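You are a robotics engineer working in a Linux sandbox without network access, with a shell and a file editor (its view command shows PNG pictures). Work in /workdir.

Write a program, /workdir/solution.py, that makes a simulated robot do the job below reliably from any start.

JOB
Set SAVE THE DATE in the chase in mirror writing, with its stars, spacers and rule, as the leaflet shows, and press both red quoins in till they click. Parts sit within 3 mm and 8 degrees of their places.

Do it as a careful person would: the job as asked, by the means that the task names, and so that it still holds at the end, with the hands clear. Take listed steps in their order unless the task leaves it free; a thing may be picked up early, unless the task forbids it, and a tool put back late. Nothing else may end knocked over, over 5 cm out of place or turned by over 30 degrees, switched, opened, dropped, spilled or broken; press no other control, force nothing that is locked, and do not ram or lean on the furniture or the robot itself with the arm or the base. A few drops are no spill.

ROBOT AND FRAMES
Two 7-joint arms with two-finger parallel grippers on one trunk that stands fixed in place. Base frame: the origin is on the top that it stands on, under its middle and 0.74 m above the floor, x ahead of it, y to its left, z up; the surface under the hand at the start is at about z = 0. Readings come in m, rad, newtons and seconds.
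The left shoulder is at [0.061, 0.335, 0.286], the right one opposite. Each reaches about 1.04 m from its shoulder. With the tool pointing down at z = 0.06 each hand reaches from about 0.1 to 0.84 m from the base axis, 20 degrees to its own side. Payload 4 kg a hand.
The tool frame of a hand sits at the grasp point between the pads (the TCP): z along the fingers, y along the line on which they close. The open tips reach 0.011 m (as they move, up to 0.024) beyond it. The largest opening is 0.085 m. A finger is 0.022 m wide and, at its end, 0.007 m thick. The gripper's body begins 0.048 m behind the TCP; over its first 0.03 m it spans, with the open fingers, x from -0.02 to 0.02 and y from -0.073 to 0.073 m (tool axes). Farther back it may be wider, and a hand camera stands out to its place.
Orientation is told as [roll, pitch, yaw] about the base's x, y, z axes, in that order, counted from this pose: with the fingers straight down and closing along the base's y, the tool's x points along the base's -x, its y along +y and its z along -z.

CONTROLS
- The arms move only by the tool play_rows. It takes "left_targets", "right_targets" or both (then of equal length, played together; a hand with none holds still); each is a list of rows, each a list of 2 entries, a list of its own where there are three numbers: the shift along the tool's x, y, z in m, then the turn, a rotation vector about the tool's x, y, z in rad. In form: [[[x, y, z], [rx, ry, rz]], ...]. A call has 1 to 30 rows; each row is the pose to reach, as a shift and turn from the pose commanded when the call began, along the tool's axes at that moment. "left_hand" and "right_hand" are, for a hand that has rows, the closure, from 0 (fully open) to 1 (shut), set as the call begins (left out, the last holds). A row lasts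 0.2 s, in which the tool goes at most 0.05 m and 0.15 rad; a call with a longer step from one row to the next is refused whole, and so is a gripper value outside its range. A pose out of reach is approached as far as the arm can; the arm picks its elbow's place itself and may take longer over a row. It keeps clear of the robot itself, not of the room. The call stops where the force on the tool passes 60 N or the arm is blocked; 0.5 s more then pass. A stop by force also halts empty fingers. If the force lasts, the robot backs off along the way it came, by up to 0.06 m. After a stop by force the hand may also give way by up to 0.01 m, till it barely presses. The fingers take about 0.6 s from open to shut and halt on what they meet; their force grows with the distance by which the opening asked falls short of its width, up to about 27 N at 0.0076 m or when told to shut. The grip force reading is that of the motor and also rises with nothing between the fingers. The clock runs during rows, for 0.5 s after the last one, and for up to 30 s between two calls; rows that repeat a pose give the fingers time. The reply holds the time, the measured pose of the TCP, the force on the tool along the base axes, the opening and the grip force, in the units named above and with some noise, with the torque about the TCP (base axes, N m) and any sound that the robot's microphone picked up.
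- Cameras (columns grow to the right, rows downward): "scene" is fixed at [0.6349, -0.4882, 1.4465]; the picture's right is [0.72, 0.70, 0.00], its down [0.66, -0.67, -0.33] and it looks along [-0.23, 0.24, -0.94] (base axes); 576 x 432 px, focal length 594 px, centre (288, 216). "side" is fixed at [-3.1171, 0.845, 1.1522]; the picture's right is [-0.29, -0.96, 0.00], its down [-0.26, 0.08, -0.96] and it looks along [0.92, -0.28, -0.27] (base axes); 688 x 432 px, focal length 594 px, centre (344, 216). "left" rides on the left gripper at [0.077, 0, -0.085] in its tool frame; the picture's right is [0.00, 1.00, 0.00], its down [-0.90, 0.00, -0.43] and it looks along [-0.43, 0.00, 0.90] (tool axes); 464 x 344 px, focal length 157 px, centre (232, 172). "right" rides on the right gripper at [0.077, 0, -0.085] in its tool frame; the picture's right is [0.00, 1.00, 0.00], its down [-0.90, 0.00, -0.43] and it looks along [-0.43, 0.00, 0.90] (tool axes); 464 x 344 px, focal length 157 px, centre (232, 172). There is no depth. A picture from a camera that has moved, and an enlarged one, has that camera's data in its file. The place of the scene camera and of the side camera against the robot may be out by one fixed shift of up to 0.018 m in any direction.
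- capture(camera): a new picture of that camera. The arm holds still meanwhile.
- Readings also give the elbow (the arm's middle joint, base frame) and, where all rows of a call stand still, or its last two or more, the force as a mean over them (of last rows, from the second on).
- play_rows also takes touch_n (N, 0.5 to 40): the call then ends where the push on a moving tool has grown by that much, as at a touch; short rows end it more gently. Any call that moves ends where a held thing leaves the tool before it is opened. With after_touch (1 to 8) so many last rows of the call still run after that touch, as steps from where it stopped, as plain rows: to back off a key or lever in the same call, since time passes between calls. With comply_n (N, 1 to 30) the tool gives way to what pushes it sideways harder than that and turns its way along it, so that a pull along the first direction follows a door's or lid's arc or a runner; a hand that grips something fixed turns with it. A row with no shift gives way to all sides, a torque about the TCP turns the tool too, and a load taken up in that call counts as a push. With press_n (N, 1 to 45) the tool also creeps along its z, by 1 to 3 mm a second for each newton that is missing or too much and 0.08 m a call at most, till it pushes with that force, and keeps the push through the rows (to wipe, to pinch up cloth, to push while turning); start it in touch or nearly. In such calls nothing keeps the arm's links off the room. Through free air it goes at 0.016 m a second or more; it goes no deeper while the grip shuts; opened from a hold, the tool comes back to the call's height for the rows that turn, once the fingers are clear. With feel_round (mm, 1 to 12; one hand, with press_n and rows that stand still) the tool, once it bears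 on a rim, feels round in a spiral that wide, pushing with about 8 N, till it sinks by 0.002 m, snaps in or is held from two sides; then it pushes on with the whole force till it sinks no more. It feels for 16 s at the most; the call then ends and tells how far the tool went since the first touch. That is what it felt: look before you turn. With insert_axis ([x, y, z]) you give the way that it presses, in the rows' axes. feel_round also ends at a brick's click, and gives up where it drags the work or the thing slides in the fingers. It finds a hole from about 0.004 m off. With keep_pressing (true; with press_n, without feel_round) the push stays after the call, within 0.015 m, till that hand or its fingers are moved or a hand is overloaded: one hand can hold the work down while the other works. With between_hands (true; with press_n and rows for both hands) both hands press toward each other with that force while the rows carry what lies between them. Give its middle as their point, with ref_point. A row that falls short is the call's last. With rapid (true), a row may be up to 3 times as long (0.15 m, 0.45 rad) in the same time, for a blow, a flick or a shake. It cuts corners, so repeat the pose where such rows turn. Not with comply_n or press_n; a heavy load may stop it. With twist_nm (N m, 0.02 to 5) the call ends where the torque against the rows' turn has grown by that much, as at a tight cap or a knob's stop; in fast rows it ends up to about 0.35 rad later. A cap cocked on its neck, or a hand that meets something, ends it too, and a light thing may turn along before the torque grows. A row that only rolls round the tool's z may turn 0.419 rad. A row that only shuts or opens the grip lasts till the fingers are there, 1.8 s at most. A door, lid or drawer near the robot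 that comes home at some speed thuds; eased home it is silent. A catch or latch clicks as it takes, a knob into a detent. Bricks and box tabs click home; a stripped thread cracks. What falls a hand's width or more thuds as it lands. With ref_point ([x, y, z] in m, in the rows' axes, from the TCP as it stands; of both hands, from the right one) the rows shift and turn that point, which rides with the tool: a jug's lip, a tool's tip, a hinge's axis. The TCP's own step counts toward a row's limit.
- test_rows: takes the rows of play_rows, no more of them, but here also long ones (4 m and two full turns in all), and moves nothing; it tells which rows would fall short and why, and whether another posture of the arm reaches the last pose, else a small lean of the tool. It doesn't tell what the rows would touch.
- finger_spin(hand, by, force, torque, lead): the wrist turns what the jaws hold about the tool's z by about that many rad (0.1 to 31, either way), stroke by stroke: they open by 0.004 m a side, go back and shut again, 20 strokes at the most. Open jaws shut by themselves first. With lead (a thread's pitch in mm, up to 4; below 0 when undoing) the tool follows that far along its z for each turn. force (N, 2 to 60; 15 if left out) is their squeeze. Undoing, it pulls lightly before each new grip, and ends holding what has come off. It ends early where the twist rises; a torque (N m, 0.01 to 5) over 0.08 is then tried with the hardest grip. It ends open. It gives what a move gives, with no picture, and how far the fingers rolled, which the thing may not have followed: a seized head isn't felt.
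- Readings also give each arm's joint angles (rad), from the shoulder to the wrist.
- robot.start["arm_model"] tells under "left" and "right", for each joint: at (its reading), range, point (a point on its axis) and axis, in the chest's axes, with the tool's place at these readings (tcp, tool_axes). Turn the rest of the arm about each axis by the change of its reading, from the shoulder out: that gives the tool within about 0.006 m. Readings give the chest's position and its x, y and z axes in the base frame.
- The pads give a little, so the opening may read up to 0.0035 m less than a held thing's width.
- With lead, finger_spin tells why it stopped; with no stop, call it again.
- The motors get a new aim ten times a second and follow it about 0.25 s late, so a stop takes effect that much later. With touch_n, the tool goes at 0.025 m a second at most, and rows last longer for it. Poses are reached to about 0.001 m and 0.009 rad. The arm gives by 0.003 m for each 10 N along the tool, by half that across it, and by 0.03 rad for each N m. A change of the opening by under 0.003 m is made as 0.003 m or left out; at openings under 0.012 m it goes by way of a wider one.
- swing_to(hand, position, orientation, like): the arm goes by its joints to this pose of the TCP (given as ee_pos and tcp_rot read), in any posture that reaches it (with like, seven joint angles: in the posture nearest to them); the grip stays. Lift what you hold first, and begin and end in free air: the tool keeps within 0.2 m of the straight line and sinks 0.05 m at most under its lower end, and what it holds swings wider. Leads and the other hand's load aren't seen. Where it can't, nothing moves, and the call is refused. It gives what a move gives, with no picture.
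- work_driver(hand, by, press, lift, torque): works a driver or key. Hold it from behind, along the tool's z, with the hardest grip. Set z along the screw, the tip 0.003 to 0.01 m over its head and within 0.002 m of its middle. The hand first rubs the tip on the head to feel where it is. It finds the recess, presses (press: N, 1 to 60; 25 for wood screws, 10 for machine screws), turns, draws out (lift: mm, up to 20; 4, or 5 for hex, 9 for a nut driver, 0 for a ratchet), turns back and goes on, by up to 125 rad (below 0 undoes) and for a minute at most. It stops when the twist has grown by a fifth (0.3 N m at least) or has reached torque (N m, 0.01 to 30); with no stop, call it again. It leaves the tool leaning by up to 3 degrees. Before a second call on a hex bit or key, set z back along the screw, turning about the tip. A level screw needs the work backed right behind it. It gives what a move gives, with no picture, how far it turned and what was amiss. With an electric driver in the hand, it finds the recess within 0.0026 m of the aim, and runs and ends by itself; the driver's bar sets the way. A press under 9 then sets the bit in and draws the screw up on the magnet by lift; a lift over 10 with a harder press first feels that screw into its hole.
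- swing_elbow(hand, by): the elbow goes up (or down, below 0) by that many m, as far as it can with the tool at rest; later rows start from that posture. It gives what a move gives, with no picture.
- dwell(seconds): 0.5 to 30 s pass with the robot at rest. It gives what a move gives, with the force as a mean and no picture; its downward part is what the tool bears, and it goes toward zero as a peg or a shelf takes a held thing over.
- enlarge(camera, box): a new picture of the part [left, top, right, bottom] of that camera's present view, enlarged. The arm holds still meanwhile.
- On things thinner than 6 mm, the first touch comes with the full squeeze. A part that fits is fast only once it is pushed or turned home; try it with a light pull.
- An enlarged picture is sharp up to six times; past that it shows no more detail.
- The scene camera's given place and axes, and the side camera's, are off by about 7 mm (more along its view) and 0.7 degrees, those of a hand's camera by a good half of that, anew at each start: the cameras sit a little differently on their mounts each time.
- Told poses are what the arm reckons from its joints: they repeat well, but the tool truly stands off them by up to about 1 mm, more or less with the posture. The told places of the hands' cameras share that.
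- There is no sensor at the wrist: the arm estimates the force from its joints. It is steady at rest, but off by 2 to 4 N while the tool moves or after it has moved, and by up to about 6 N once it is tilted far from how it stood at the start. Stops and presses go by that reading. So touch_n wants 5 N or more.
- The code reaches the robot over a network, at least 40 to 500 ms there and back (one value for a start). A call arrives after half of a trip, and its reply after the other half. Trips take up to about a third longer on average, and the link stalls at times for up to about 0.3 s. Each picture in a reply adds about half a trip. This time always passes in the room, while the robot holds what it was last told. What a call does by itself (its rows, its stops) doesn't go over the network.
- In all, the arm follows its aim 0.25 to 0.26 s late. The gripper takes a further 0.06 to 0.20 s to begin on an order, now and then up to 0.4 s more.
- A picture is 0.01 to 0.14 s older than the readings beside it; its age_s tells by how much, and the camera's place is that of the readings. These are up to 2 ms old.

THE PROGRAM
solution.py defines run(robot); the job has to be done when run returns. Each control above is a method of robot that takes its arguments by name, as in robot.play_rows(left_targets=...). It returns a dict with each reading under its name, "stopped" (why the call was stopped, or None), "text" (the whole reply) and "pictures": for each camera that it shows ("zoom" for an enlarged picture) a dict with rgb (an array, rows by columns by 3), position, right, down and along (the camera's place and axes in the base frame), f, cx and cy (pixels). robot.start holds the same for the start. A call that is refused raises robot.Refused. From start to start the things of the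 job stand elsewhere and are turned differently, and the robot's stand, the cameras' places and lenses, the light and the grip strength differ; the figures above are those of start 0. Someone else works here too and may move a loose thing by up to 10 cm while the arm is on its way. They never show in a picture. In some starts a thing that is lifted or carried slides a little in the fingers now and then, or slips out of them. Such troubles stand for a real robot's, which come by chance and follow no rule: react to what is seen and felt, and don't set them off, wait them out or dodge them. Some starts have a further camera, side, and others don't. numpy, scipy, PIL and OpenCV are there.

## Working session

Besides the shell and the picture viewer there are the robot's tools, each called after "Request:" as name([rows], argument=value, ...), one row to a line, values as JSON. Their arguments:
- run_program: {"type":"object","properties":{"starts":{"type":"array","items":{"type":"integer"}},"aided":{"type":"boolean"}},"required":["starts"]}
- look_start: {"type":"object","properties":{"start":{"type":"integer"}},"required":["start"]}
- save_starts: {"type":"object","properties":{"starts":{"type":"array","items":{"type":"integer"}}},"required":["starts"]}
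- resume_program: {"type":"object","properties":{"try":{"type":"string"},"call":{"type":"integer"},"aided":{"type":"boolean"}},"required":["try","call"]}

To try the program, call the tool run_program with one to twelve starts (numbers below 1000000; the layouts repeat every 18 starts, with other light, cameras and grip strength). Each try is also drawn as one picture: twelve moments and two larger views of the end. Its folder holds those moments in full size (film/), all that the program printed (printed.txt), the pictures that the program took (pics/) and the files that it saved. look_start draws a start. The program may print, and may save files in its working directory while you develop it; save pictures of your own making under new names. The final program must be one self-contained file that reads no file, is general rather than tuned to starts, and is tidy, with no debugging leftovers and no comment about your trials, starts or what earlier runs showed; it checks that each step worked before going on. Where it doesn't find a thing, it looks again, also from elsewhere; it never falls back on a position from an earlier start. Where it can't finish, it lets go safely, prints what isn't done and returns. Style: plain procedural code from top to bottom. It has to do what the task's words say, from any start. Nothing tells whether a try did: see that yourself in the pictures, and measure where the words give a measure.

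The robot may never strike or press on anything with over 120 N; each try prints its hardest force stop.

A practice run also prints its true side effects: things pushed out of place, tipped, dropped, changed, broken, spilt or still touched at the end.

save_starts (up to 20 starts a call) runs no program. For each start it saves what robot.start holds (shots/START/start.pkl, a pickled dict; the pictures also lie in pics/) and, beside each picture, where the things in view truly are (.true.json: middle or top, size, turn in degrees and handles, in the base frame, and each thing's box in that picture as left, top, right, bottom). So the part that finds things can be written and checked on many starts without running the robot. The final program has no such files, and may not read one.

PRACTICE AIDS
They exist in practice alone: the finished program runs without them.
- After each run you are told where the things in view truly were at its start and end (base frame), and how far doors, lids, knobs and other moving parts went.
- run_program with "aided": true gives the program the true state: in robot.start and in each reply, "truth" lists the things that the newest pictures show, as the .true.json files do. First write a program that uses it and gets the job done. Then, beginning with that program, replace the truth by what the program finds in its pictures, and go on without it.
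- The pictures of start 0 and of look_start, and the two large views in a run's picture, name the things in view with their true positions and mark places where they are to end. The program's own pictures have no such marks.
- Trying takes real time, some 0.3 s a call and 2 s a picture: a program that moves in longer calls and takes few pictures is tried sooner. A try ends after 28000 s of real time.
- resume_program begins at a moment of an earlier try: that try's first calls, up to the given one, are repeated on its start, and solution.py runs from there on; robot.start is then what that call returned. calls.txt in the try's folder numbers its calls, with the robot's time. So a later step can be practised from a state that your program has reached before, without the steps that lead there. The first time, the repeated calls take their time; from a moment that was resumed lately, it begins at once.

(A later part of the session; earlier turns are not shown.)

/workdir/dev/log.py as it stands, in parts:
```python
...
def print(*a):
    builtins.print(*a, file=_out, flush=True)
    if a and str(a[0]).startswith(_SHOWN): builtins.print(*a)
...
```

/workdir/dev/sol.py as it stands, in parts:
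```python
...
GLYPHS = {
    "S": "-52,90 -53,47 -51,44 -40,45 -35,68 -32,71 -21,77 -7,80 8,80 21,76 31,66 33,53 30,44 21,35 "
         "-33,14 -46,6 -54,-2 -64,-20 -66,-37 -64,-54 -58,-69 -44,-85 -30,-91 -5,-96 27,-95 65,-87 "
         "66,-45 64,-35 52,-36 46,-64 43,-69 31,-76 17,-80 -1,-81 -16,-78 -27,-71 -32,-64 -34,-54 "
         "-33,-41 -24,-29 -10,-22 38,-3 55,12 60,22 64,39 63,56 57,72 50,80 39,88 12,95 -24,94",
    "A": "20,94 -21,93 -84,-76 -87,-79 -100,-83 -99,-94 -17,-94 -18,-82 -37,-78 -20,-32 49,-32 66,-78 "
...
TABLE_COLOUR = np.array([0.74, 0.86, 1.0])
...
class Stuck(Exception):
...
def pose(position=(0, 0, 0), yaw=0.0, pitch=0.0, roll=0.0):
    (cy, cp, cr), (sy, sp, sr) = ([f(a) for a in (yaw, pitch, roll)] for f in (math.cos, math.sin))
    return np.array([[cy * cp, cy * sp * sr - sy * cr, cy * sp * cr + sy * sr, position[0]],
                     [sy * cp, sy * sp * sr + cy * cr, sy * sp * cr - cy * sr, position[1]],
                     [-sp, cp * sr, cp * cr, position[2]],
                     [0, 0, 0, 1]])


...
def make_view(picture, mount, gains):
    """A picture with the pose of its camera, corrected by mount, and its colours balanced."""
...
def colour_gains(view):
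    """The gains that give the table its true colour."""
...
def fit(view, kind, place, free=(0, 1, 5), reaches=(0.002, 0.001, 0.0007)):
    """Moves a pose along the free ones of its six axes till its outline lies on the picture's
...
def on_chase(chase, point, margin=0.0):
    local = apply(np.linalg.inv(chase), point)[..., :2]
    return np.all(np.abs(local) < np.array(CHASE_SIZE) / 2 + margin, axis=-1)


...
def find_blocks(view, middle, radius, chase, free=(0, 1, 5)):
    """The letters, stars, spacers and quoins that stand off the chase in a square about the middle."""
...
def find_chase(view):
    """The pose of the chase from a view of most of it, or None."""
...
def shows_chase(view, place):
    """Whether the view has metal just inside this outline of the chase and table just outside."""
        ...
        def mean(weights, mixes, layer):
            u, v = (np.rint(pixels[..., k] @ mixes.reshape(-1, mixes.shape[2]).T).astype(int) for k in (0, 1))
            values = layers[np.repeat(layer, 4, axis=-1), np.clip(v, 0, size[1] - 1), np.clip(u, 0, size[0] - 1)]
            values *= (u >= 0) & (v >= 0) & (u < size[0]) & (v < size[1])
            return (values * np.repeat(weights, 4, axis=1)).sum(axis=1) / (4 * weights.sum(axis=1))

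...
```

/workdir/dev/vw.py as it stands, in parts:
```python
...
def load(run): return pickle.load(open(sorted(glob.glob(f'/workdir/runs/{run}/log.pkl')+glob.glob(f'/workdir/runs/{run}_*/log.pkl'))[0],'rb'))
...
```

```bash
cd /workdir && cp solution.py dev/solution_81510744.py && cp -r src dev/src_030 && grep -h -r "chase doubted" runs/*/printed.txt | wc -l; grep -r "chase doubted" runs/*/printed.txt | cut -c1-170 | tail -30; cat dev/sol.py dev/ed.py dev/vw.py dev/ev.py dev/build.py; ls runs | tail -25
```

```text
13
runs/014_start2/printed.txt:! chase doubted [[-0.0015, -0.0002, 0.0], [0.0, 0.0, 0.0064]]
runs/014_start6/printed.txt:! chase doubted [[-0.0086, -0.0035, 0.0], [0.0, 0.0, 0.0054]]
runs/014_start6/printed.txt:! chase doubted [[0.0, -0.0005, 0.0], [0.0, 0.0, -0.0025]]
runs/014_start7/printed.txt:! chase doubted [[0.0013, -0.0016, 0.0], [0.0, 0.0, 0.0048]]
runs/017_start9/printed.txt:! chase doubted [[-0.0021, -0.002, 0.0], [0.0, 0.0, -0.0188]]
runs/025_start52/printed.txt:! chase doubted [[-0.0005, 0.0008, 0.0], [0.0, 0.0, 0.0017]]
runs/026_start58/printed.txt:! chase doubted [[-0.0027, 0.001, 0.0], [0.0, 0.0, 0.0032]]
runs/026_start58/printed.txt:! chase doubted [[-0.0005, -0.0, 0.0], [0.0, 0.0, -0.0039]]
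runs/026_start58/printed.txt:! chase doubted [[-0.0018, 0.0005, 0.0], [0.0, 0.0, 0.0023]]
runs/026_start59/printed.txt:! chase doubted [[-0.0032, 0.0008, 0.0], [0.0, 0.0, -0.006]]
runs/026_start64/printed.txt:! chase doubted [[0.0024, 0.0006, 0.0], [0.0, 0.0, 0.0071]]
runs/026_start65/printed.txt:! chase doubted [[-0.0016, -0.0016, 0.0], [0.0, 0.0, 0.0086]]
runs/027_start70/printed.txt:! chase doubted [[0.0011, -0.0001, 0.0], [0.0, 0.0, 0.0066]]
"""Sets SAVE THE DATE in the chase, lays the rule and presses both quoins in.

Lengths are in metres and poses are 4 x 4 matrices. The frame of a part lies in the middle of
the top of its body, with x along the row, y toward the head of the letter and z up. The frame
of the chase lies in the middle of its top, with the red marks toward -x.

Everything is found with the hands' cameras. Each part is looked at before it is taken, in the
fingers, and in its place. One that has slipped or been moved is searched for, stood upright on a
free spot if need be, and taken afresh.
"""
import math
import re
from contextlib import suppress
from functools import lru_cache
from itertools import product
from types import SimpleNamespace

import cv2
import numpy as np
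from scipy import ndimage
from scipy.optimize import least_squares
from scipy.spatial.transform import Rotation

# The forme as the leaflet shows it: each row from its closed end to its red mark.
ROWS = ((0.042, ("S", "A", "V", "E", "spacer", "T", "H", "E")),
        (-0.042, ("spacer", "star", "D", "A", "T", "E", "star", "spacer")))

# The parts: along the row, across it, and the heights of the body and of the raised face.
WIDTH = {"S": 0.0158, "A": 0.0227, "V": 0.0232, "E": 0.0197, "T": 0.0208, "H": 0.0238,
         "D": 0.0213, "R": 0.0230, "N": 0.0223, "O": 0.0221, "star": 0.0226,
         "spacer": 0.0160, "quoin": 0.0160, "rule": 0.1200}
DEPTH = dict.fromkeys(WIDTH, 0.0254) | {"rule": 0.0080}
BODY = 0.0205
RELIEF = 0.0025
RULE_STRIPES = 0.117
QUOIN_TAPER, QUOIN_SOLE = 0.0065, 0.009
PLAIN = ("spacer", "quoin", "rule")
SYMMETRIC = ("H", "O", "star") + PLAIN

# Outlines of the raised faces as seen from above, in tenths of a millimetre.
GLYPHS = {
    "S": "-52,90 -53,47 -51,44 -40,45 -35,68 -32,71 -21,77 -7,80 8,80 21,76 31,66 33,53 30,44 21,35 "
         "-33,14 -46,6 -54,-2 -64,-20 -66,-37 -64,-54 -58,-69 -44,-85 -30,-91 -5,-96 27,-95 65,-87 "
         "66,-45 64,-35 52,-36 46,-64 43,-69 31,-76 17,-80 -1,-81 -16,-78 -27,-71 -32,-64 -34,-54 "
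         "-33,-41 -24,-29 -10,-22 38,-3 55,12 60,22 64,39 63,56 57,72 50,80 39,88 12,95 -24,94",
    "A": "20,94 -21,93 -84,-76 -87,-79 -100,-83 -99,-94 -17,-94 -18,-82 -37,-78 -20,-32 49,-32 66,-78 "
         "43,-83 43,-93 87,-94 100,-93 100,-83 86,-78 / 14,63 21,47 44,-14 43,-16 -14,-15",
    "V": "-98,95 -99,87 -98,84 -84,82 -80,79 -11,-95 9,-95 83,79 98,84 99,95 18,94 19,84 34,82 37,79 "
         "-14,-38 -17,-35 -62,79 -61,82 -45,84 -44,94",
    "E": "-73,93 -73,46 -60,46 -55,76 16,78 17,76 17,16 15,10 -30,10 -35,30 -47,31 -48,29 -47,-27 "
         "-35,-26 -30,-6 14,-6 17,-7 17,-75 14,-77 -34,-77 -63,-75 -72,-41 -84,-40 -82,-92 84,-93 "
         "84,-82 61,-77 61,78 64,80 84,82 85,93",
    "T": "-90,93 -91,41 -79,40 -77,41 -73,75 -44,77 -23,77 -22,76 -22,-79 -50,-82 -52,-85 -51,-94 "
         "50,-94 52,-93 50,-83 22,-78 22,76 33,78 72,75 74,72 77,41 88,40 90,44 90,92",
    "H": "-106,92 -105,82 -84,79 -82,76 -82,-78 -105,-83 -106,-93 -14,-94 -15,-82 -34,-80 -37,-78 "
         "-38,-11 -36,-6 37,-7 37,-78 15,-83 13,-86 14,-94 105,-93 105,-83 84,-80 82,-73 82,78 105,82 "
         "105,92 14,92 15,82 37,77 36,10 -33,10 -37,12 -38,76 -34,79 -15,82 -14,92",
    "D": "-73,67 -82,54 -90,32 -93,9 -93,-11 -91,-30 -85,-49 -70,-72 -49,-85 -19,-93 93,-93 92,-83 "
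         "72,-80 69,-77 69,77 92,82 93,84 93,92 -17,92 -36,88 -53,82 / 24,77 25,76 25,-76 9,-78 "
         "-12,-77 -24,-72 -33,-64 -42,-46 -46,-12 -46,10 -43,33 -35,53 -20,69 -7,75",
    "star": "0,97 -10,27 -12,26 -44,44 -26,13 -27,10 -97,0 -27,-10 -26,-13 -44,-44 -11,-26 0,-97 10,-27 "
            "12,-26 44,-44 27,-13 27,-10 96,0 26,11 44,44 12,26 10,28",
    "R": "101,91 -6,92 -35,87 -55,76 -68,54 -68,23 -58,4 -33,-12 -80,-77 -101,-83 -102,-93 -41,-94 "
         "9,-18 32,-15 33,-78 10,-83 9,-94 99,-94 99,-83 77,-78 77,76 101,82 / -12,72 8,77 33,76 31,1 "
         "-6,3 -21,15 -25,32 -25,51 -21,64",
    "N": "97,93 34,93 -56,-24 -56,78 -32,82 -31,92 -97,92 -97,83 -74,77 -74,-93 -56,-92 56,54 56,-77 "
         "32,-82 31,-93 98,-92 98,-82 74,-77 74,-65 74,78 97,82",
    "O": "-40,90 -69,74 -83,57 -92,38 -96,13 -96,-13 -86,-53 -66,-77 -34,-92 15,-95 53,-85 79,-63 "
         "93,-31 96,18 85,54 66,78 38,91 -2,96 / -1,81 22,76 36,65 45,48 49,21 48,-31 41,-57 28,-73 "
         "8,-81 -15,-79 -36,-65 -44,-49 -49,-22 -49,21 -41,58 -25,75",
    "rule": "-585,8 585,8 585,28 -585,28 / -585,-28 585,-28 585,-8 -585,-8",
}

# The chase, the trays and the table.
CHASE_SIZE = (0.210, 0.144)
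CHASE_TOP = 0.018
CHASE_BEVEL = 0.0013
CHANNEL_FLOOR = 0.008
CHANNEL_END = 0.0898
RED_MARK = (-0.0973, 0.0113, 0.0239)  # x, length, width
CHANNELS = ((0.042, 0.1796, 0.027), (-0.042, 0.1796, 0.027), (0.0, 0.122, 0.010))  # y, length, width
TRAY_FLOOR = 0.005
TRAY_RIM, RIM_WIDTH = 0.011, 0.009
TABLE_COLOUR = np.array([0.74, 0.86, 1.0])

# The robot.
SIDE = {"left": 1, "right": -1}
SHOULDER = {hand: np.array([0.06, 0.33 * side, 0.286]) for hand, side in SIDE.items()}
COLUMNS = ((0.06, 0.33, 0.07), (0.06, -0.33, 0.07), (-0.03, 0.0, 0.04))  # arm bases and mast: x, y, radius
UPPER_ARM, FOREARM, WRIST_TO_TCP = 0.421, 0.3145, 0.3095
NEAREST_WRIST, FARTHEST_WRIST = 0.243, 0.712
CAMERA = np.array([0.077, 0.0, -0.085])
TIP = 0.0243  # how far the nearly shut fingertips reach beyond the TCP
PAD = 0.011  # half the width of a finger
FULL_OPENING = 0.085
DOWN = np.diag([-1.0, 1.0, -1.0, 1.0])
BITE = 0.008  # how far below the top of a part the fingertips take hold
FINGER_SLACK = 0.005  # the gap between a part and each opened finger
CARRY_HEIGHT = 0.045
SWING_HEIGHT = 0.14  # the lowest at which the arm may go by its joints
HALF_TURN = np.diag([-1.0, -1.0, 1.0, 1.0])


class Mishap(Exception):
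    """A step did not work out and has to be tried afresh."""


class Stuck(Exception):
    """The job cannot go on."""


# ---------------------------------------------------------------------------------- geometry

def pose(position=(0, 0, 0), yaw=0.0, pitch=0.0, roll=0.0):
    (cy, cp, cr), (sy, sp, sr) = ([f(a) for a in (yaw, pitch, roll)] for f in (math.cos, math.sin))
    return np.array([[cy * cp, cy * sp * sr - sy * cr, cy * sp * cr + sy * sr, position[0]],
                     [sy * cp, sy * sp * sr + cy * cr, sy * sp * cr - cy * sr, position[1]],
                     [-sp, cp * sr, cp * cr, position[2]],
                     [0, 0, 0, 1]])


def tool_pose(position, yaw=0.0, pitch=0.0, roll=0.0):
    """A pose of the tool, with the angles counted as the robot does, from pointing down."""
    return pose(position, yaw, pitch, roll) @ DOWN


def angles(tool):
    """The yaw, pitch and roll of a tool pose."""
    matrix = tool @ DOWN
    x, y, z = matrix[2, :3]
    return heading(matrix), math.atan2(-x, math.hypot(y, z)), math.atan2(y, z)


def straightened(tool):
    """The tool pose with no more than a slight lean."""
    yaw, pitch, _ = angles(tool)
    return tool_pose(tool[:3, 3], yaw, np.clip(pitch, -0.35, 0.35))


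def joined(rotation, position=(0, 0, 0)):
    return np.r_[np.c_[rotation, position], [[0, 0, 0, 1]]]


def twisted(matrix, change):
    """The pose after a shift and a rotation vector, both along its own axes."""
    return matrix @ joined(cv2.Rodrigues(np.array(change[3:6], float))[0], change[:3])


def raised(matrix, height):
    return pose((0, 0, height)) @ matrix


def apply(matrix, points):
    return np.asarray(points) @ matrix[:3, :3].T + matrix[:3, 3]


def heading(matrix):
    return np.arctan2(matrix[1, 0], matrix[0, 0])


def wrap(angle):
    return (angle + np.pi) % (2 * np.pi) - np.pi


def apart(a, b):
    """The distance of two poses over the table."""
    return np.linalg.norm(a[:2, 3] - b[:2, 3])


def size_of(kind):
    return np.array([WIDTH[kind], DEPTH[kind], BODY + RELIEF * (kind in GLYPHS)])


def rectangle(width, depth, x=0.0, y=0.0):
    return np.array([[-1, -1], [1, -1], [1, 1], [-1, 1]]) * [width / 2, depth / 2] + [x, y]


def corners(place, width, depth):
    """The corners of a rectangle about a pose."""
    return apply(place, np.c_[rectangle(width, depth), np.zeros(4)])


def disc(radius):
    return cv2.getStructuringElement(cv2.MORPH_ELLIPSE, (2 * radius + 1, 2 * radius + 1))


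# ---------------------------------------------------------------------------------- pictures

def make_view(picture, mount, gains):
    """A picture with the pose of its camera, corrected by mount, and its colours balanced."""
    u, _, v = np.linalg.svd(np.stack([picture[k] for k in ("right", "down", "along")], axis=1))
    told = joined(u @ v, picture["position"])
    return SimpleNamespace(told=told, pose=told @ mount, f=picture["f"], shades={},
                           centre=np.array([picture["cx"], picture["cy"]]) - 0.5,
                           rgb=(picture["rgb"] * gains).astype(np.float32))


def project(view, points):
    """The pixels at which a view shows points of the base frame."""
    local = (np.asarray(points) - view.pose[:3, 3]) @ view.pose[:3, :3]
    return view.centre + view.f * local[..., :2] / np.maximum(local[..., 2:], 1e-3)


def sample(image, pixels, outside=np.nan):
    pixels = np.clip(pixels, -10, 5000).astype(np.float32)
    return cv2.remap(image, pixels[..., 0], pixels[..., 1], cv2.INTER_LINEAR,
                     borderMode=cv2.BORDER_CONSTANT, borderValue=(outside,) * 3)


def grid(frame, columns, rows, pitch):
    """The points of a plan about a frame: columns go along its x, rows against its y."""
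    j, i = np.meshgrid(np.arange(columns) - (columns - 1) / 2, np.arange(rows) - (rows - 1) / 2)
    return apply(frame, np.stack([j, -i, 0 * j], axis=-1) * pitch)


def shade_of(rgb, name):
    """A grey picture in which the named surface is brighter than what surrounds it."""
    r, g, b = np.moveaxis(rgb, -1, 0)
    if name == "gold":
        return g * g / 255
    if name == "face":
        return -16 * np.sqrt(r)
    if name == "spacer":
        return np.minimum(r, b) - 0.5 * np.abs(r - b)
    if name == "quoin":
        return np.maximum(r - 1.5 * g, 0)
    if name == "mark":
        return r - g
    return -2 * np.abs(b - r)


def shade(view, name):
    if name not in view.shades:
        view.shades[name] = cv2.GaussianBlur(shade_of(view.rgb, name), (0, 0), 0.7)
    return view.shades[name]


def surfaces(rgb):
    """Masks of what has the colour of the table, of wood and of bare metal."""
    r, g, b = np.moveaxis(rgb, -1, 0)
    blue = (b - r) / (b + r + 1)
    wood = (blue < -0.18) & (g > 0.55 * r) & (g < 0.87 * r)
    return (blue > 0.1) & (b > 30), wood, np.abs(blue) < 0.08


def colour_gains(view):
    """The gains that give the table its true colour."""
    points = grid(pose((0.3, 0, 0)), 50, 100, 0.008)
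    colours = sample(view.rgb, project(view, points)).reshape(-1, 3)
    colours = colours[colours.min(axis=1) > 40]
    blue = colours[:, 2] / colours[:, 0]
    gains = TABLE_COLOUR / np.median(colours[blue > np.percentile(blue, 70)], axis=0)
    return gains / gains.mean()


# ------------------------------------------------------------------------------ edge fitting

def glyph(kind):
    return [np.array([corner.split(",") for corner in loop.split()], float) / 1e4
            for loop in GLYPHS[kind].split("/")]


def edges(name, loops, z, spacing):
    """Points with their tangents along outlines that have the named surface on their left."""
    points, tangents = [], []
    for loop in loops:
        for a, b in zip(loop, np.roll(loop, -1, axis=0)):
            length = np.linalg.norm(b - a)
            count = max(int(length / spacing), int(length > 0.0012))
            for share in (np.arange(count) + 1) / (count + 1):
                points.append([*(a + share * (b - a)), z])
                tangents.append([*((b - a) / length), 0])
    return name, np.array(points), np.array(tangents)


@lru_cache(None)
def outline(kind):
    """The edges by which a thing is fitted to a picture, in its own frame."""
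    if kind == "chase":
        marks = [rectangle(*RED_MARK[1:], RED_MARK[0], y) for y, _ in ROWS]
        return [edges("metal", [rectangle(*CHASE_SIZE)], -CHASE_BEVEL, 0.002),
                edges("mark", marks, 0, 0.002)]
    if kind == "rule":
        ends = [np.array([loop[k], loop[k + 1]]) for loop in glyph(kind) for k in (1, -1)]
        name, points, tangents = edges("gold", ends, RELIEF, 0.0003)
        outward = points[:, 0] * tangents[:, 1] > 0
        return [edges("gold", glyph(kind), RELIEF, 0.003), (name, points[outward], tangents[outward])]
    if kind in GLYPHS:
        face = rectangle(WIDTH[kind], DEPTH[kind])
        return [edges("gold", glyph(kind), RELIEF, 0.0008), edges("face", [face], 0, 0.002)]
    bevels = 0.0008 if kind == "spacer" else 0.0003
    return [edges(kind, [rectangle(WIDTH[kind] - bevels, DEPTH[kind] - bevels)], 0, 0.0008)]


def match_edges(view, kind, place, reach):
    """For each point of the outline in view, the best edge within reach of it in the picture."""
    found = []
    steps = np.linspace(-1, 1, 41)
    for name, points, tangents in outline(kind):
        placed = apply(place, points)
        pixels = project(view, placed)
        along = project(view, apply(place, points + 1e-4 * tangents)) - pixels
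        normals = np.stack([-along[:, 1], along[:, 0]], axis=1)
        normals /= np.linalg.norm(normals, axis=1, keepdims=True) + 1e-12
        scale = np.linalg.norm(placed - view.pose[:3, 3], axis=1) / view.f
        span = np.maximum(reach / scale, 1.5)
        line = pixels[:, None] + (span[:, None] * steps)[..., None] * normals[:, None]
        fall = (sample(shade(view, name), line - 0.6 * normals[:, None])
                - sample(shade(view, name), line + 0.6 * normals[:, None]))
        seen = np.isfinite(fall).all(axis=1)
        fall = np.nan_to_num(fall)
        best = np.argmax(fall * (1 - 0.4 * steps ** 2), axis=1)
        rows = np.arange(len(best))
< truncated lines 328-1736 >
...n case its neighbour has been pushed along."""
    slides = place.kind not in ("rule", "quoin")
    world.entries += 1
    gap = pose((-min(0.004 * world.entries, 0.012) * slides, 0, 0))
    for _ in range(3):
        former = world.chase
        travel(world, world.hand, holding_at(world, lifted(former @ place.pose @ gap)), 0.03)
        locate_chase(world)
        if apart(former @ place.pose, world.chase @ place.pose) < 0.008:
            break
    locate_held(world)
    world.clicked = False
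    home = world.chase @ place.pose
    lower(world, home @ gap, 0.0075 if place.kind == "quoin" else 0.004)
    if slides:
        start = raised(tool_of(world), 0.001)
        goal = pose(home[:3, 0] * (0.001 - held_error(world, home)[0, 0])) @ start
        play(world, [start] + glide(world.hand, start, goal, 0.0015), touch_n=9)
        print(f"  slid {np.round(held_error(world, home) * 1000, 1).tolist()} F {reading(world, 'wrist_force')}")  #D
    let_go(world, raised(tool_of(world), 0.04))


def matches(kind, found, home):
    """Whether a part at a pose is in its place. A quoin may still stand proud of it."""
    print(f"  check {kind} {np.round(np.array(row(home, found)) * 1000, 1).tolist()}")  #D
    if kind == "quoin":
        found = raised(found, -np.clip(found[2, 3] - home[2, 3], 0, QUOIN_TAPER))
    flips = [np.eye(4)] + [HALF_TURN] * (kind in SYMMETRIC)
    return any(np.all(np.linalg.norm(row(home, found @ flip), axis=1) < [0.0027, 0.11]) for flip in flips)


def stands_at(view, kind, home):
    """Whether the view shows a part in its place."""
    found, support = fit_rule(view, home) if kind == "rule" else fit(view, kind, home)
    print(f"  support {kind} {support:.2f}")  #D
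    return support > (0.35 if kind in SYMMETRIC else 0.5) and matches(kind, found, home)


def check(world, place):
    """Looks whether a part stands in its place, a second time from higher up if need be."""
    for again in (False, True):
        if again:
            move(world, within_reach(world.hand, raised(tool_of(world), 0.04), 0.01), opening=0.06)
            locate_chase(world)
        home = world.chase @ place.pose
        if stands_at(look(world, corners(home, WIDTH[place.kind] + 0.035, 0.05)), place.kind, home):
            return
    raise Mishap(f"the {place.kind} is not seen in its place")


def press(world, place):
    """Presses a quoin in with the shut fingertips, harder each time, till it clicks."""
    hand, goal = pressing_pose(world, world.chase @ place.pose)
    if hand != world.hand:
        travel(world, hand, raised(goal, 0.04), opening=0.04)
        locate_chase(world)
        hand, goal = pressing_pose(world, world.chase @ place.pose)
    travel(world, hand, raised(goal, 0.04), opening=0)
    for force in (22, 30, 38):
        move(world, raised(goal, 0.01))
        heights = [*np.arange(0.008, -0.0005 * force - 0.006, -0.0015), -0.01, 0.01]
        play(world, [raised(goal, height) for height in heights], touch_n=force, after_touch=2)
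        print(f"  press {force} z {(tool_of(world)[2, 3] - goal[2, 3]) * 1000:.1f} clicked {world.clicked}")  #D
        if world.clicked:
            break
    move(world, raised(goal, 0.03))
    set_fingers(world, 0.04)
    if not world.clicked:
        raise Mishap("the quoin does not click")


def lead_in(world, hand, poses, opening=None):
    """Brings a hand through the stages that lead to a leaning pose."""
    straight, high, behind = poses
    travel(world, hand, straight, 0.03, opening)
    lean_to(world, high)
    move(world, behind, 0.02)
    print(f"   led in {np.round(angles(behind)[1:], 2)} q {reading(world, 'joint angles')} nominal {np.round(posture(hand, behind), 2)}")  #D


def set_down(world, spot):
    """Stands the held part on a free spot."""
    kind, tool = world.held.kind, holding_at(world, spot @ world.held.stance)
    world.spots.append(spot)
    lead_in(world, world.hand, stages(kind, raised(tool, 0.04), 0))
    sink(world, raised(tool, -0.004), 7)
    print(f"  set down {np.round(np.array(row(tool, tool_of(world))) * 1000, 1).tolist()} z {(tool_of(world)[2, 3] - tool[2, 3]) * 1000:.1f} q {reading(world, 'joint angles')}")  #D
    _, high, behind = stages(kind, tool_of(world), 0.03)
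    let_go(world, behind)
    rise(world, high[2, 3])


def relay(world, grip):
    """Picks up a part, whichever way it lies, and stands it on a free spot."""
    poses = stages(grip.kind, grip.pose @ grip.grasp, 0.03)
    lead_in(world, grip.hand, poses, grip.opening)
    close_on(world, grip)
    rise(world, poses[0][2, 3])
    set_down(world, grip.spot)


def drag(world, part):
    """Draws a hemmed-in part toward more room, with the shut fingertips pressed on its top."""
    body = solid(part.kind)
    points = apply(part.pose @ pose((0, 0, -BODY / 2)), (body.on_edges @ body.vertices).reshape(-1, 3))
    x, y = max((part.pose[:2, :3] * size_of(part.kind)).T, key=np.linalg.norm)
    top = pose((*points.mean(axis=0)[:2], points[:, 2].max()), math.atan2(y, x))
    forget(world, part.pose)
    shift = roomward(world, points)
    hand, goal = pressing_pose(world, top, (0, np.pi))
    world.trail = [top[:3, 3] + shift]
    travel(world, hand, raised(goal, 0.04), opening=0)
    move(world, raised(goal, 0.012))
    touched = feel(world, raised(goal, -np.ptp(points[:, 2])), 6, 0.003)
    print(f"! drag {np.round(shift, 3)} touched {touched} z {(tool_of(world)[2, 3] - goal[2, 3]) * 1000:.1f}")  #D
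    if touched:
        play(world, glide(hand, tool_of(world), pose(shift) @ tool_of(world), 0.002), press_n=8)
    rise(world)


def recover(world):
    """After a mishap: lifts the hand clear and puts down what it still holds."""
    if world.blocked:
        unblock(world)
    if world.hand:
        rise(world)
    if world.held:
        cost, spot = best_spot(world, world.held, tool_of(world))
        if cost == np.inf:
            raise Stuck(f"there is no room to put the {world.held.kind} down")
        set_down(world, spot)


# ----------------------------------------------------------------------------------- the job

def advance(world, place):
    """Takes the next step toward filling a place. Tells whether it is filled."""
    kind, home, stray = place.kind, world.chase @ place.pose, None
    if world.trail or all(part.kind != kind for part in world.loose):
        stray = search(world, kind)
        world.trail = [stray.pose[:3, 3]] if stray and not stray.standing else []
        if stray and stray.standing:
            remember(world, [stray])
            stray = None
        elif stray and matches(kind, stray.pose, home):
            if kind == "quoin" and not world.clicked:
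                press(world, place)
            return True
    grip = choose_grip(world, place, stray)
    if grip is None or (grip.spot is not None and grip.hindrance > 6 + 3 * world.drags):
        print(f"! hindrance {grip and grip.hindrance}")  #D
        world.drags += 1
        drag(world, stray or grip)
        return False
    world.drags = 0
    print(("! " if grip.spot is not None else "") + f"{kind}: {grip.hand} cost {grip.cost:.2f} pick {np.round(angles(grip.pose @ grip.grasp)[1:], 2)} twist {twist(grip.hand, grip.pose @ grip.grasp):.1f} clock {world.readings['clock']}" + ("" if grip.spot is None else f" relay steps {grip.steps} to {np.round(grip.spot[:3, 3], 3)} lean {angles(grip.stance @ grip.grasp)[1]:.2f} twist {twist(grip.hand, grip.spot @ grip.stance @ grip.grasp):.1f}"))  #D
    world.tried.append((grip.hand, grip.pose @ grip.grasp))
    if grip.spot is not None:
        relay(world, grip)
        return False
    take(world, grip)
    world.tried.append((grip.hand, home @ grip.grasp))
    put(world, place)
    if kind == "quoin":
        press(world, place)
    check(world, place)
    return True


def start_afresh(world):
    """Clears what is remembered of the attempts at one place."""
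    world.trail = []  # where a part that may have gone astray was last
    world.tried = []  # the hands and poses that have been used
    world.spots = []  # the spots on which the part has been stood
    world.mirages = []  # the kinds and poses that a closer look has not borne out
    world.entries = 0  # how often the part has been brought to its place
    world.drags = 0  # how often it has been dragged since the last grip
    world.clicked = False


def fill(world, place):
    """Brings a part of the right kind to a place, trying again after each mishap."""
    mishap = None
    for _ in range(24):
        try:
            if mishap:
                recover(world)
            mishap = None
            if advance(world, place):
                world.done.append(place)
                start_afresh(world)
                return
        except (Mishap, world.robot.Refused) as reason:
            print(f"! mishap at {world.readings['clock']}: {reason}")  #D
            mishap = reason
    raise Stuck(f"the {place.kind} cannot be set: {mishap or 'it does not come to stand upright'}")


def review(world):
    """Looks over the forme from above. Gives the places that are not filled as they should be."""
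    doubtful = world.done
    for x in (0.04, -0.04, 0):
        for view in look_down(world, apply(world.chase, (x, 0, 0)), 0.15, 0.21) if doubtful else []:
            chase = fit(view, "chase", world.chase, reaches=(0.004, 0.002, 0.001))[0]
            doubtful = [place for place in doubtful if not stands_at(view, place.kind, chase @ place.pose)]
    return doubtful


def withdraw(world):
    """Puts down what is still held and takes the hands clear of the work."""
    for _ in range(3):
        with suppress(Mishap, Stuck, world.robot.Refused):
            recover(world)
            park(world)
            return


def new_world(robot):
    """All that is known about the robot and the work."""
    world = SimpleNamespace(
        robot=robot, tools={}, cameras={}, random=np.random.default_rng(0),
        hand=None,  # the hand at work, while the other one is parked
        parking={hand: (0.35, 0.25 * side, 0.48) for hand, side in SIDE.items()},
        held=None,  # the grip on the part in the fingers, with the part's pose in the tool's frame
        centres={hand: [] for hand in SIDE},  # where each camera has seen letters between the jaws
        chase=None, trays=[], room=None, floors=None,
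        loose=[],  # the parts that stand upright off the chase
        done=[],  # the places that are filled
        blocked=False)
    start_afresh(world)
    note(world, robot.start)
    for hand in SIDE:
        camera = make_view(robot.start["pictures"][hand], np.eye(4), 1)
        camera.on_tool = np.linalg.inv(world.tools[hand]) @ camera.told
        camera.size = np.array(camera.rgb.shape[1::-1])
        camera.mount, camera.gains = np.eye(4), 1
        world.cameras[hand] = camera
    return world


def run(robot):
    """Does the job, and says what is left of it if it cannot be finished."""
    world = new_world(robot)
    places, amiss = forme(), []
    try:
        raise_hands(world)
        survey(world)
        for place in places:
            fill(world, place)
        amiss = review(world)
    except (Mishap, Stuck, robot.Refused) as reason:
        print(f"Not done, or not checked: {reason}")
    withdraw(world)
    for place in amiss + places[len(world.done):]:
        print(f"Not done: the {place.kind} at {np.round(place.pose[:2, 3], 3)} in the chase")
import re
def sub(path, old, new, count=1):
    path='/workdir/src/'+path
    s=open(path).read()
    assert old in s, (path, old)
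    open(path,'w').write(s.replace(old,new,count))
def cut(path,name,new):
    path='/workdir/src/'+path
    s=open(path).read()
    m=re.search(r'^def '+name+r'\(.*?(?=^def |^@|^# ---|^[A-Z_]+ = |\Z)',s,re.S|re.M); assert m,name
    open(path,'w').write(s[:m.start()]+(new.lstrip('\n')+'\n\n' if new.strip() else '')+s[m.end():])
"python3 dev/vw.py run regex ncols scale [out]"
import sys,pickle,re,cv2,glob,numpy as np
from types import SimpleNamespace
def load(run): return pickle.load(open(sorted(glob.glob(f'/workdir/runs/{run}/log.pkl')+glob.glob(f'/workdir/runs/{run}_*/log.pkl'))[0],'rb'))
def view(e): return SimpleNamespace(told=e['told'],pose=e['pose'],f=e['f'],centre=e['centre'],shades={},rgb=(cv2.imdecode(e['jpg'],1)*e['gains']).astype(np.float32))
def montage(ims,nc,out='v/a.png'):
    h=max(m.shape[0] for m in ims); w=max(m.shape[1] for m in ims)
    W=np.zeros((h*((len(ims)+nc-1)//nc),w*nc,3),np.uint8)
    for i,m in enumerate(ims): W[h*(i//nc):h*(i//nc)+m.shape[0],w*(i%nc):w*(i%nc)+m.shape[1]]=m
    cv2.imwrite(out,W)
if __name__=='__main__':
    L=load(sys.argv[1]); pat=sys.argv[2]; nc=int(sys.argv[3]); sc=float(sys.argv[4]); ims=[]
    for i,e in enumerate(L):
        if re.fullmatch(pat,e['tag']) or re.fullmatch(pat,str(i)):
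            m=cv2.resize(np.ascontiguousarray(cv2.imdecode(e['jpg'],1)[...,::-1]),None,fx=sc,fy=sc,interpolation=cv2.INTER_AREA if sc<1 else cv2.INTER_CUBIC)
            cv2.putText(m,f"{i} {e['tag']}",(3,14),0,0.5,(0,255,0),1); ims.append(m)
    montage(ims,nc,*sys.argv[5:])
"the pictures round each inspection in clean tries"
import sys,glob,cv2,os,json,numpy as np
sys.path.insert(0,'/workdir/dev')
from vw import montage
ims=[]
for name in sys.argv[2:]:
    d=glob.glob(f'/workdir/runs/0[23][089]_start{name}')[0]
    ps=sorted(glob.glob(d+'/pics/*.png'),key=lambda p:int(os.path.basename(p).split('_')[0]))[4:]
    calls=[l.split() for l in open(d+'/calls.txt')]
    idx=[k for k,c in enumerate(calls) if c[-1] in('enlarge','capture')]
    z=[json.load(open(p[:-3]+'json'))['position'][2] for p in ps]
    for k in range(15,len(ps)-3):
        if abs(z[k]-0.295)<0.006 and 'zoom' in ps[k]:
            print(name,k,'t',calls[idx[k]][1],'calls since the picture before',[c[-1][:5]+'@'+c[1] for c in calls[idx[k-1]:idx[k]]],np.round(z[k-2:k+6],3))
            for j in (k-2,k-1,k,k+1,k+3):
                m=cv2.resize(cv2.imread(ps[j]),(348,258),interpolation=cv2.INTER_AREA)
                cv2.putText(m,f'{name} #{j} t{calls[idx[j]][1]}',(3,14),0,0.5,(0,255,0),1); ims.append(m)
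    print(name,'captures',[k for k in range(15,len(ps)) if 'zoom' not in ps[k]])
montage(ims,5,sys.argv[1])
import sys,glob,re
s=''.join(open(f).read() for f in sorted(glob.glob('/workdir/src/[a-z]_*.py'))).replace('@@GLYPHS@@',open('/workdir/dev/glyphs.txt').read())
open('/workdir/dev/sol.py','w').write(s.rstrip()+'\n')
if len(sys.argv)>1:
    if 'clean' in sys.argv: s=''.join(l for l in s.splitlines(True) if not l.rstrip().endswith('#D'))
    extra=''.join(open(f).read() for f in sys.argv[1:] if f!='clean')
    open('/workdir/solution.py','w').write(s.rstrip()+'\n'+extra)
027_start69
027_start70
027_start71
027_start72
027_start81
028_start73
028_start74
028_start75
028_start76
028_start77
028_start78
028_start79
028_start80
029_start82
029_start83
029_start84
029_start85
029_start86
029_start87
029_start88
029_start89
030_start108
030_start117
030_start90
030_start99
```

```bash
cd /workdir && cat > dev/t33.py <<'EOF'
import sys,glob,os,json; sys.path.insert(0,'dev')
from sol import *
for d in sorted(glob.glob('runs/02[89]*')+glob.glob('runs/030*')):
    if not os.path.isdir(d): continue
    ps=sorted(glob.glob(d+'/pics/*.png'),key=lambda p:int(os.path.basename(p).split('_')[0]))
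    ps=[p for p in ps if int(os.path.basename(p).split('_')[0])>0]
    def pic(p):
        j=json.load(open(p[:-3]+'json')); j['rgb']=cv2.imread(p)[...,::-1]; return j
    full=[p for p in ps if 'zoom' not in p and ('left' in p or 'right' in p)]
    G={}
    for p in full:
        h=p.split('_')[-1][:-4]
        if h not in G: G[h]=colour_gains(make_view(pic(p),np.eye(4),1))
    sat=np.array([((cv2.imread(p).min(axis=2)>=250).mean(),(cv2.imread(p).max(axis=2)>=250).mean()) for p in ps[::3]])
    print(os.path.basename(d),{h:np.round(g,2).tolist() for h,g in G.items()},'white mean/max',np.round(sat[:,0].mean(),3),np.round(sat[:,0].max(),3),'any',np.round(sat[:,1].mean(),3),np.round(sat[:,1].max(),3))
EOF
python3 dev/t33.py
```

```text
028_start73 {'left': [1.0, 0.99, 1.01], 'right': [0.97, 1.0, 1.03]} white mean/max 0.004 0.033 any 0.008 0.044
028_start74 {'left': [0.94, 1.02, 1.04], 'right': [0.98, 0.99, 1.02]} white mean/max 0.001 0.026 any 0.006 0.05
028_start75 {'left': [1.0, 1.01, 0.99], 'right': [0.96, 1.01, 1.03]} white mean/max 0.003 0.033 any 0.006 0.067
028_start76 {'left': [1.02, 0.99, 0.99], 'right': [0.97, 1.0, 1.03]} white mean/max 0.013 0.073 any 0.022 0.087
028_start77 {'left': [0.95, 1.01, 1.04], 'right': [0.98, 1.0, 1.02]} white mean/max 0.001 0.042 any 0.003 0.052
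028_start78 {'left': [0.86, 1.0, 1.14], 'right': [0.92, 1.01, 1.07]} white mean/max 0.001 0.025 any 0.01 0.087
028_start79 {'left': [0.93, 1.0, 1.07], 'right': [0.98, 1.0, 1.02]} white mean/max 0.003 0.063 any 0.014 0.077
028_start80 {'left': [1.04, 0.96, 0.99], 'right': [0.92, 0.97, 1.1]} white mean/max 0.002 0.052 any 0.013 0.13
029_start82 {'left': [0.9, 0.98, 1.12], 'right': [0.94, 0.98, 1.09]} white mean/max 0.002 0.044 any 0.013 0.127
029_start83 {'left': [1.06, 0.99, 0.94], 'right': [1.01, 0.99, 1.0]} white mean/max 0.001 0.04 any 0.002 0.061
029_start84 {'left': [1.02, 0.98, 1.01], 'right': [1.0, 0.98, 1.02]} white mean/max 0.0 0.002 any 0.002 0.017
029_start85 {'left': [0.91, 1.02, 1.07], 'right': [0.93, 1.0, 1.07]} white mean/max 0.005 0.049 any 0.016 0.089
029_start86 {'left': [1.03, 1.0, 0.98], 'right': [1.01, 1.0, 1.0]} white mean/max 0.004 0.057 any 0.01 0.099
029_start87 {'left': [0.99, 1.01, 1.0], 'right': [1.02, 1.0, 0.98]} white mean/max 0.002 0.027 any 0.004 0.037
029_start88 {'left': [0.96, 0.99, 1.05], 'right': [0.94, 1.0, 1.06]} white mean/max 0.002 0.015 any 0.006 0.039
029_start89 {'left': [0.92, 0.98, 1.1], 'right': [0.95, 0.98, 1.07]} white mean/max 0.008 0.062 any 0.021 0.105
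030_start108 {'right': [0.97, 0.98, 1.05], 'left': [0.96, 0.99, 1.05]} white mean/max 0.001 0.017 any 0.003 0.024
030_start117 {'left': [0.93, 0.99, 1.08], 'right': [0.97, 0.99, 1.04]} white mean/max 0.008 0.056 any 0.016 0.082
030_start90 {'right': [0.91, 0.99, 1.09], 'left': [0.84, 1.0, 1.16]} white mean/max 0.008 0.058 any 0.028 0.122
030_start99 {'left': [0.96, 1.0, 1.04], 'right': [0.98, 1.0, 1.02]} white mean/max 0.007 0.059 any 0.014 0.087
```

```bash
cd /workdir && head -c 1800 dev/replay.py; echo; ls runs/030_start90 | head; head -5 runs/030_start90/calls.txt; ls runs/030_start90/pics | sed -n 1,14p
```

```text
"python3 dev/replay.py regex(kind|name) [part of n]"
import sys,re,glob,pickle,time,os
os.environ['OMP_NUM_THREADS']=os.environ['OPENBLAS_NUM_THREADS']='1'
sys.path.insert(0,'/workdir/dev')
from sol import *
import vw
cv2.setNumThreads(1)
def setup(c):
    e=c['pics'][0]; views=[vw.view(x) for x in c['pics']]
    w=SimpleNamespace(chase=e['chase'],done=forme()[:e['done']],loose=[],floors={TRAY_FLOOR:np.full(MAP_POINTS.shape[:2],-1.0)})
    bs=find_blocks(views[0],c['point'],0.15,w.chase)
    st=lambda b:b.kind==c['kind'] and any(math.dist(b.pose[:2,3],s[:2])<0.005 for s in c['strangers'])
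    hunches=[b.pose for b in bs if st(b)]; w.loose=[b for b in bs if not st(b)]
    for v in views[1:]: w.loose+=[b for b in find_blocks(v,c['point'],0.15,w.chase) if math.dist(b.pose[:2,3],c['pos'][:2])>0.025 and not any(math.dist(b.pose[:2,3],s[:2])<0.02 for s in c['strangers'])]
    if c['kind']=='rule' and (r:=find_rule(views[0],c['point'][:2],(0.4,0.4))) is not None: hunches.append(fit_rule(views[0],r)[0])
    return views,w,hunches
if __name__=='__main__':
  fs=sorted(glob.glob('/workdir/dev/cases/*.pkl'))
  if len(sys.argv)>2: fs=fs[int(sys.argv[2])::int(sys.argv[3])]
  for f in fs:
    c=pickle.load(open(f,'rb'))
    if not (re.fullmatch(sys.argv[1],c['kind']) or re.fullmatch(sys.argv[1],c['name'])): continue
    views,w,hunches=setup(c); t=time.time()
    p,s=find_body(views,c['kind'],c["point"],scenery(w,-0.0045),hunches)
    d=np.linalg.norm(p[:3,3]-c['pos'])*1000; u=np.linalg.norm(np.abs(p[2,:3])-np.abs(c['up']))+2*(p[2,2]*c['up'][2]<-0.3)
    print(c['name'],c['kind'],f"old {c['score']:.2f} new {s:.2f} d {d:.1f} u {u:.2f}",np.round(p[:3,3],3),np.round(p[2,:3],2),'H'*len(hunches),f'{time.time()-t:.0f}s',flush=True)

calls.txt
film
film.png
pics
printed.txt
solution.py
1 2.2 s play_rows
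2 4.1 s swing_elbow
3 16.5 s swing_to
4 16.6 s capture
5 18.9 s play_rows
000_left.json
000_left.png
000_right.json
000_right.png
000_scene.json
000_scene.png
000_side.json
000_side.png
005_right.json
005_right.png
010_left.json
010_left.png
014_left.json
014_left.png
```

```bash
cd /workdir && nproc && cat > dev/t34.py <<'EOF'
import sys,glob,os,json
os.environ['OMP_NUM_THREADS']=os.environ['OPENBLAS_NUM_THREADS']='1'
sys.path.insert(0,'dev')
from sol import *
cv2.setNumThreads(1)
def old(p,g):
    v=make_view(p,np.eye(4),g); v.rgb=(p['rgb']*g).astype(np.float32); return v
def new(p,g):
    v=make_view(p,np.eye(4),g); rgb=p['rgb']*g
    burnt=np.clip((p['rgb']-240.)/10,0,1)
    v.rgb=(rgb+burnt*(rgb.max(axis=2,keepdims=True)-rgb)).astype(np.float32); return v
def load(name):
    d=glob.glob(f'runs/0[23][089]_start{name}')[0]
    ps=sorted(glob.glob(d+'/pics/*.png'),key=lambda p:int(os.path.basename(p).split('_')[0]))
    ps=[p for p in ps if int(os.path.basename(p).split('_')[0])>0]
    pics=[]
    for p in ps:
        j=json.load(open(p[:-3]+'json')); j['rgb']=cv2.imread(p)[...,::-1]; j['name']=os.path.basename(p)[:-4]; pics.append(j)
    return pics
def tablecol(p):
    c=p['rgb'].reshape(-1,3).astype(float)
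    return c
if __name__=='__main__':
    name=sys.argv[1]; pics=load(name)
    G={}
    for p in pics[:2]: G[p['name'].split('_')[1]]=colour_gains(old(p,1))
    print(pics[5].keys(), {k:v for k,v in pics[5].items() if k!='rgb'})
    h=np.bincount(np.concatenate([p['rgb'][p['rgb'].min(axis=2)>200].ravel() for p in pics]),minlength=256); print(h[230:]//1000)
EOF
python3 dev/t34.py 90
```

```text
2
dict_keys(['position', 'right', 'down', 'along', 'f', 'cx', 'cy', 'age_s', 'rgb', 'name']) {'position': [0.2299, 0.1052, 0.2559], 'right': [-0.9241, -0.3821, -0.0035], 'down': [-0.3466, 0.8344, 0.4285], 'along': [-0.1607, 0.3972, -0.9036], 'f': 262.8, 'cx': 136.9, 'cy': 287.1, 'age_s': 0.019, 'name': '021_zoom'}
[ 19  19  19  19  19  19  19  18  17  17  16  16  16  17  16  17  18  20
  21  19  19  20  23  40 121 454]
```

```bash
cd /workdir && cat > dev/t35.py <<'EOF'
import sys; sys.path.insert(0,'dev')
from t34 import *
from collections import Counter
for name in sys.argv[1:]:
    pics=load(name); G={}
    for p in pics[:2]: G[p['name'].split('_')[1]]=colour_gains(old(p,1))
    chase=next(c for p in pics[2:5] if 'zoom' not in p['name'] and (c:=find_chase(old(p,G[p['name'].split('_')[1]]))) is not None)
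    # hand of each picture: by the focal length, which is the lens's times the picture's width over a whole number
    F={p['name'].split('_')[1]:p['f'] for p in pics[:2]}
    tot={'old':Counter(),'new':Counter()}; sc={'old':[],'new':[]}; diffs=[]
    hand='left'
    for k,p in enumerate(pics):
        if 'zoom' not in p['name']: continue
        c=p['rgb'].reshape(-1,3).astype(float); c=c[(c.min(axis=1)>40)&(c.max(axis=1)<240)]
        best={}
        for h in G:
            b=c*G[h]; b=b/b[:,2:]; best[h]=(np.abs(b-TABLE_COLOUR).max(axis=1)<0.03).mean()
        if max(best.values())>0.03: hand=max(best,key=best.get)
        res={}
        for lab,fn in(('old',old),('new',new)):
            v=fn(p,G[hand]); ray=v.pose[:3,:3]@np.r_[(np.array([232,172])-v.centre)/v.f,1]
            pt=v.pose[:3,3]+ray*(0.025-v.pose[2,3])/ray[2]
            if on_chase(chase,pt,0.02):
                if v.f<330 and v.pose[2,3]<0.22:
                    f=fit(v,'chase',chase,reaches=(0.008,0.004,0.002,0.001))[0]
                    res[lab]=['chase' if shows_chase(v,f) else 'doubt']
                    tot[lab].update(res[lab])
            elif v.pose[2,3]<0.3:
                bs=find_blocks(v,pt,0.05,chase,free=(0,1,2,5))
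                res[lab]=sorted(b.kind for b in bs); tot[lab].update('letter' if b.kind in GLYPHS else b.kind for b in bs); sc[lab]+=[b.score for b in bs]
        if res.get('old')!=res.get('new'): diffs.append((k,hand[0],list((Counter(res['old'])-Counter(res['new'])).elements()),list((Counter(res['new'])-Counter(res['old'])).elements())))
    print(name,{l:(dict(tot[l]),round(np.mean(sc[l]),3)) for l in tot}); print('   ',diffs,flush=True)
EOF
(python3 dev/t35.py 90 78 80 > /tmp/a.txt 2>&1 & python3 dev/t35.py 89 82 76 > /tmp/b.txt 2>&1; wait); cat /tmp/a.txt /tmp/b.txt | cut -c1-900
```

```text
90 {'old': ({'spacer': 21, 'letter': 61, 'quoin': 18, 'chase': 10, 'doubt': 11}, np.float64(1.859)), 'new': ({'spacer': 25, 'letter': 61, 'quoin': 18, 'chase': 14, 'doubt': 7}, np.float64(1.864))}
    [(5, 'l', [], ['spacer']), (6, 'l', [], ['spacer']), (76, 'l', ['doubt'], ['chase']), (79, 'r', [], ['spacer']), (84, 'r', [], ['spacer']), (99, 'l', ['doubt'], ['chase']), (119, 'l', ['doubt'], ['chase']), (121, 'l', ['doubt'], ['chase'])]
78 {'old': ({'letter': 81, 'spacer': 17, 'quoin': 7, 'doubt': 14, 'chase': 3}, np.float64(1.815)), 'new': ({'letter': 81, 'spacer': 17, 'quoin': 7, 'doubt': 13, 'chase': 4}, np.float64(1.817))}
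    [(28, 'l', ['doubt'], ['chase'])]
80 {'old': ({'spacer': 10, 'letter': 64, 'quoin': 4, 'chase': 13, 'doubt': 3}, np.float64(1.866)), 'new': ({'spacer': 10, 'letter': 64, 'quoin': 4, 'chase': 13, 'doubt': 3}, np.float64(1.865))}
    []
89 {'old': ({'spacer': 10, 'letter': 60, 'quoin': 5, 'doubt': 12, 'chase': 3}, np.float64(1.856)), 'new': ({'spacer': 11, 'letter': 60, 'quoin': 5, 'doubt': 10, 'chase': 5}, np.float64(1.856))}
    [(3, 'l', [], ['spacer']), (40, 'r', ['doubt'], ['chase']), (56, 'r', ['doubt'], ['chase'])]
82 {'old': ({'spacer': 14, 'letter': 71, 'quoin': 4, 'chase': 16, 'doubt': 1}, np.float64(1.843)), 'new': ({'spacer': 15, 'letter': 71, 'quoin': 4, 'chase': 17}, np.float64(1.844))}
    [(6, 'l', [], ['spacer']), (56, 'r', ['doubt'], ['chase'])]
76 {'old': ({'spacer': 10, 'letter': 57, 'quoin': 5, 'chase': 13, 'doubt': 3}, np.float64(1.888)), 'new': ({'spacer': 10, 'letter': 57, 'quoin': 5, 'chase': 13, 'doubt': 3}, np.float64(1.888))}
    []
```

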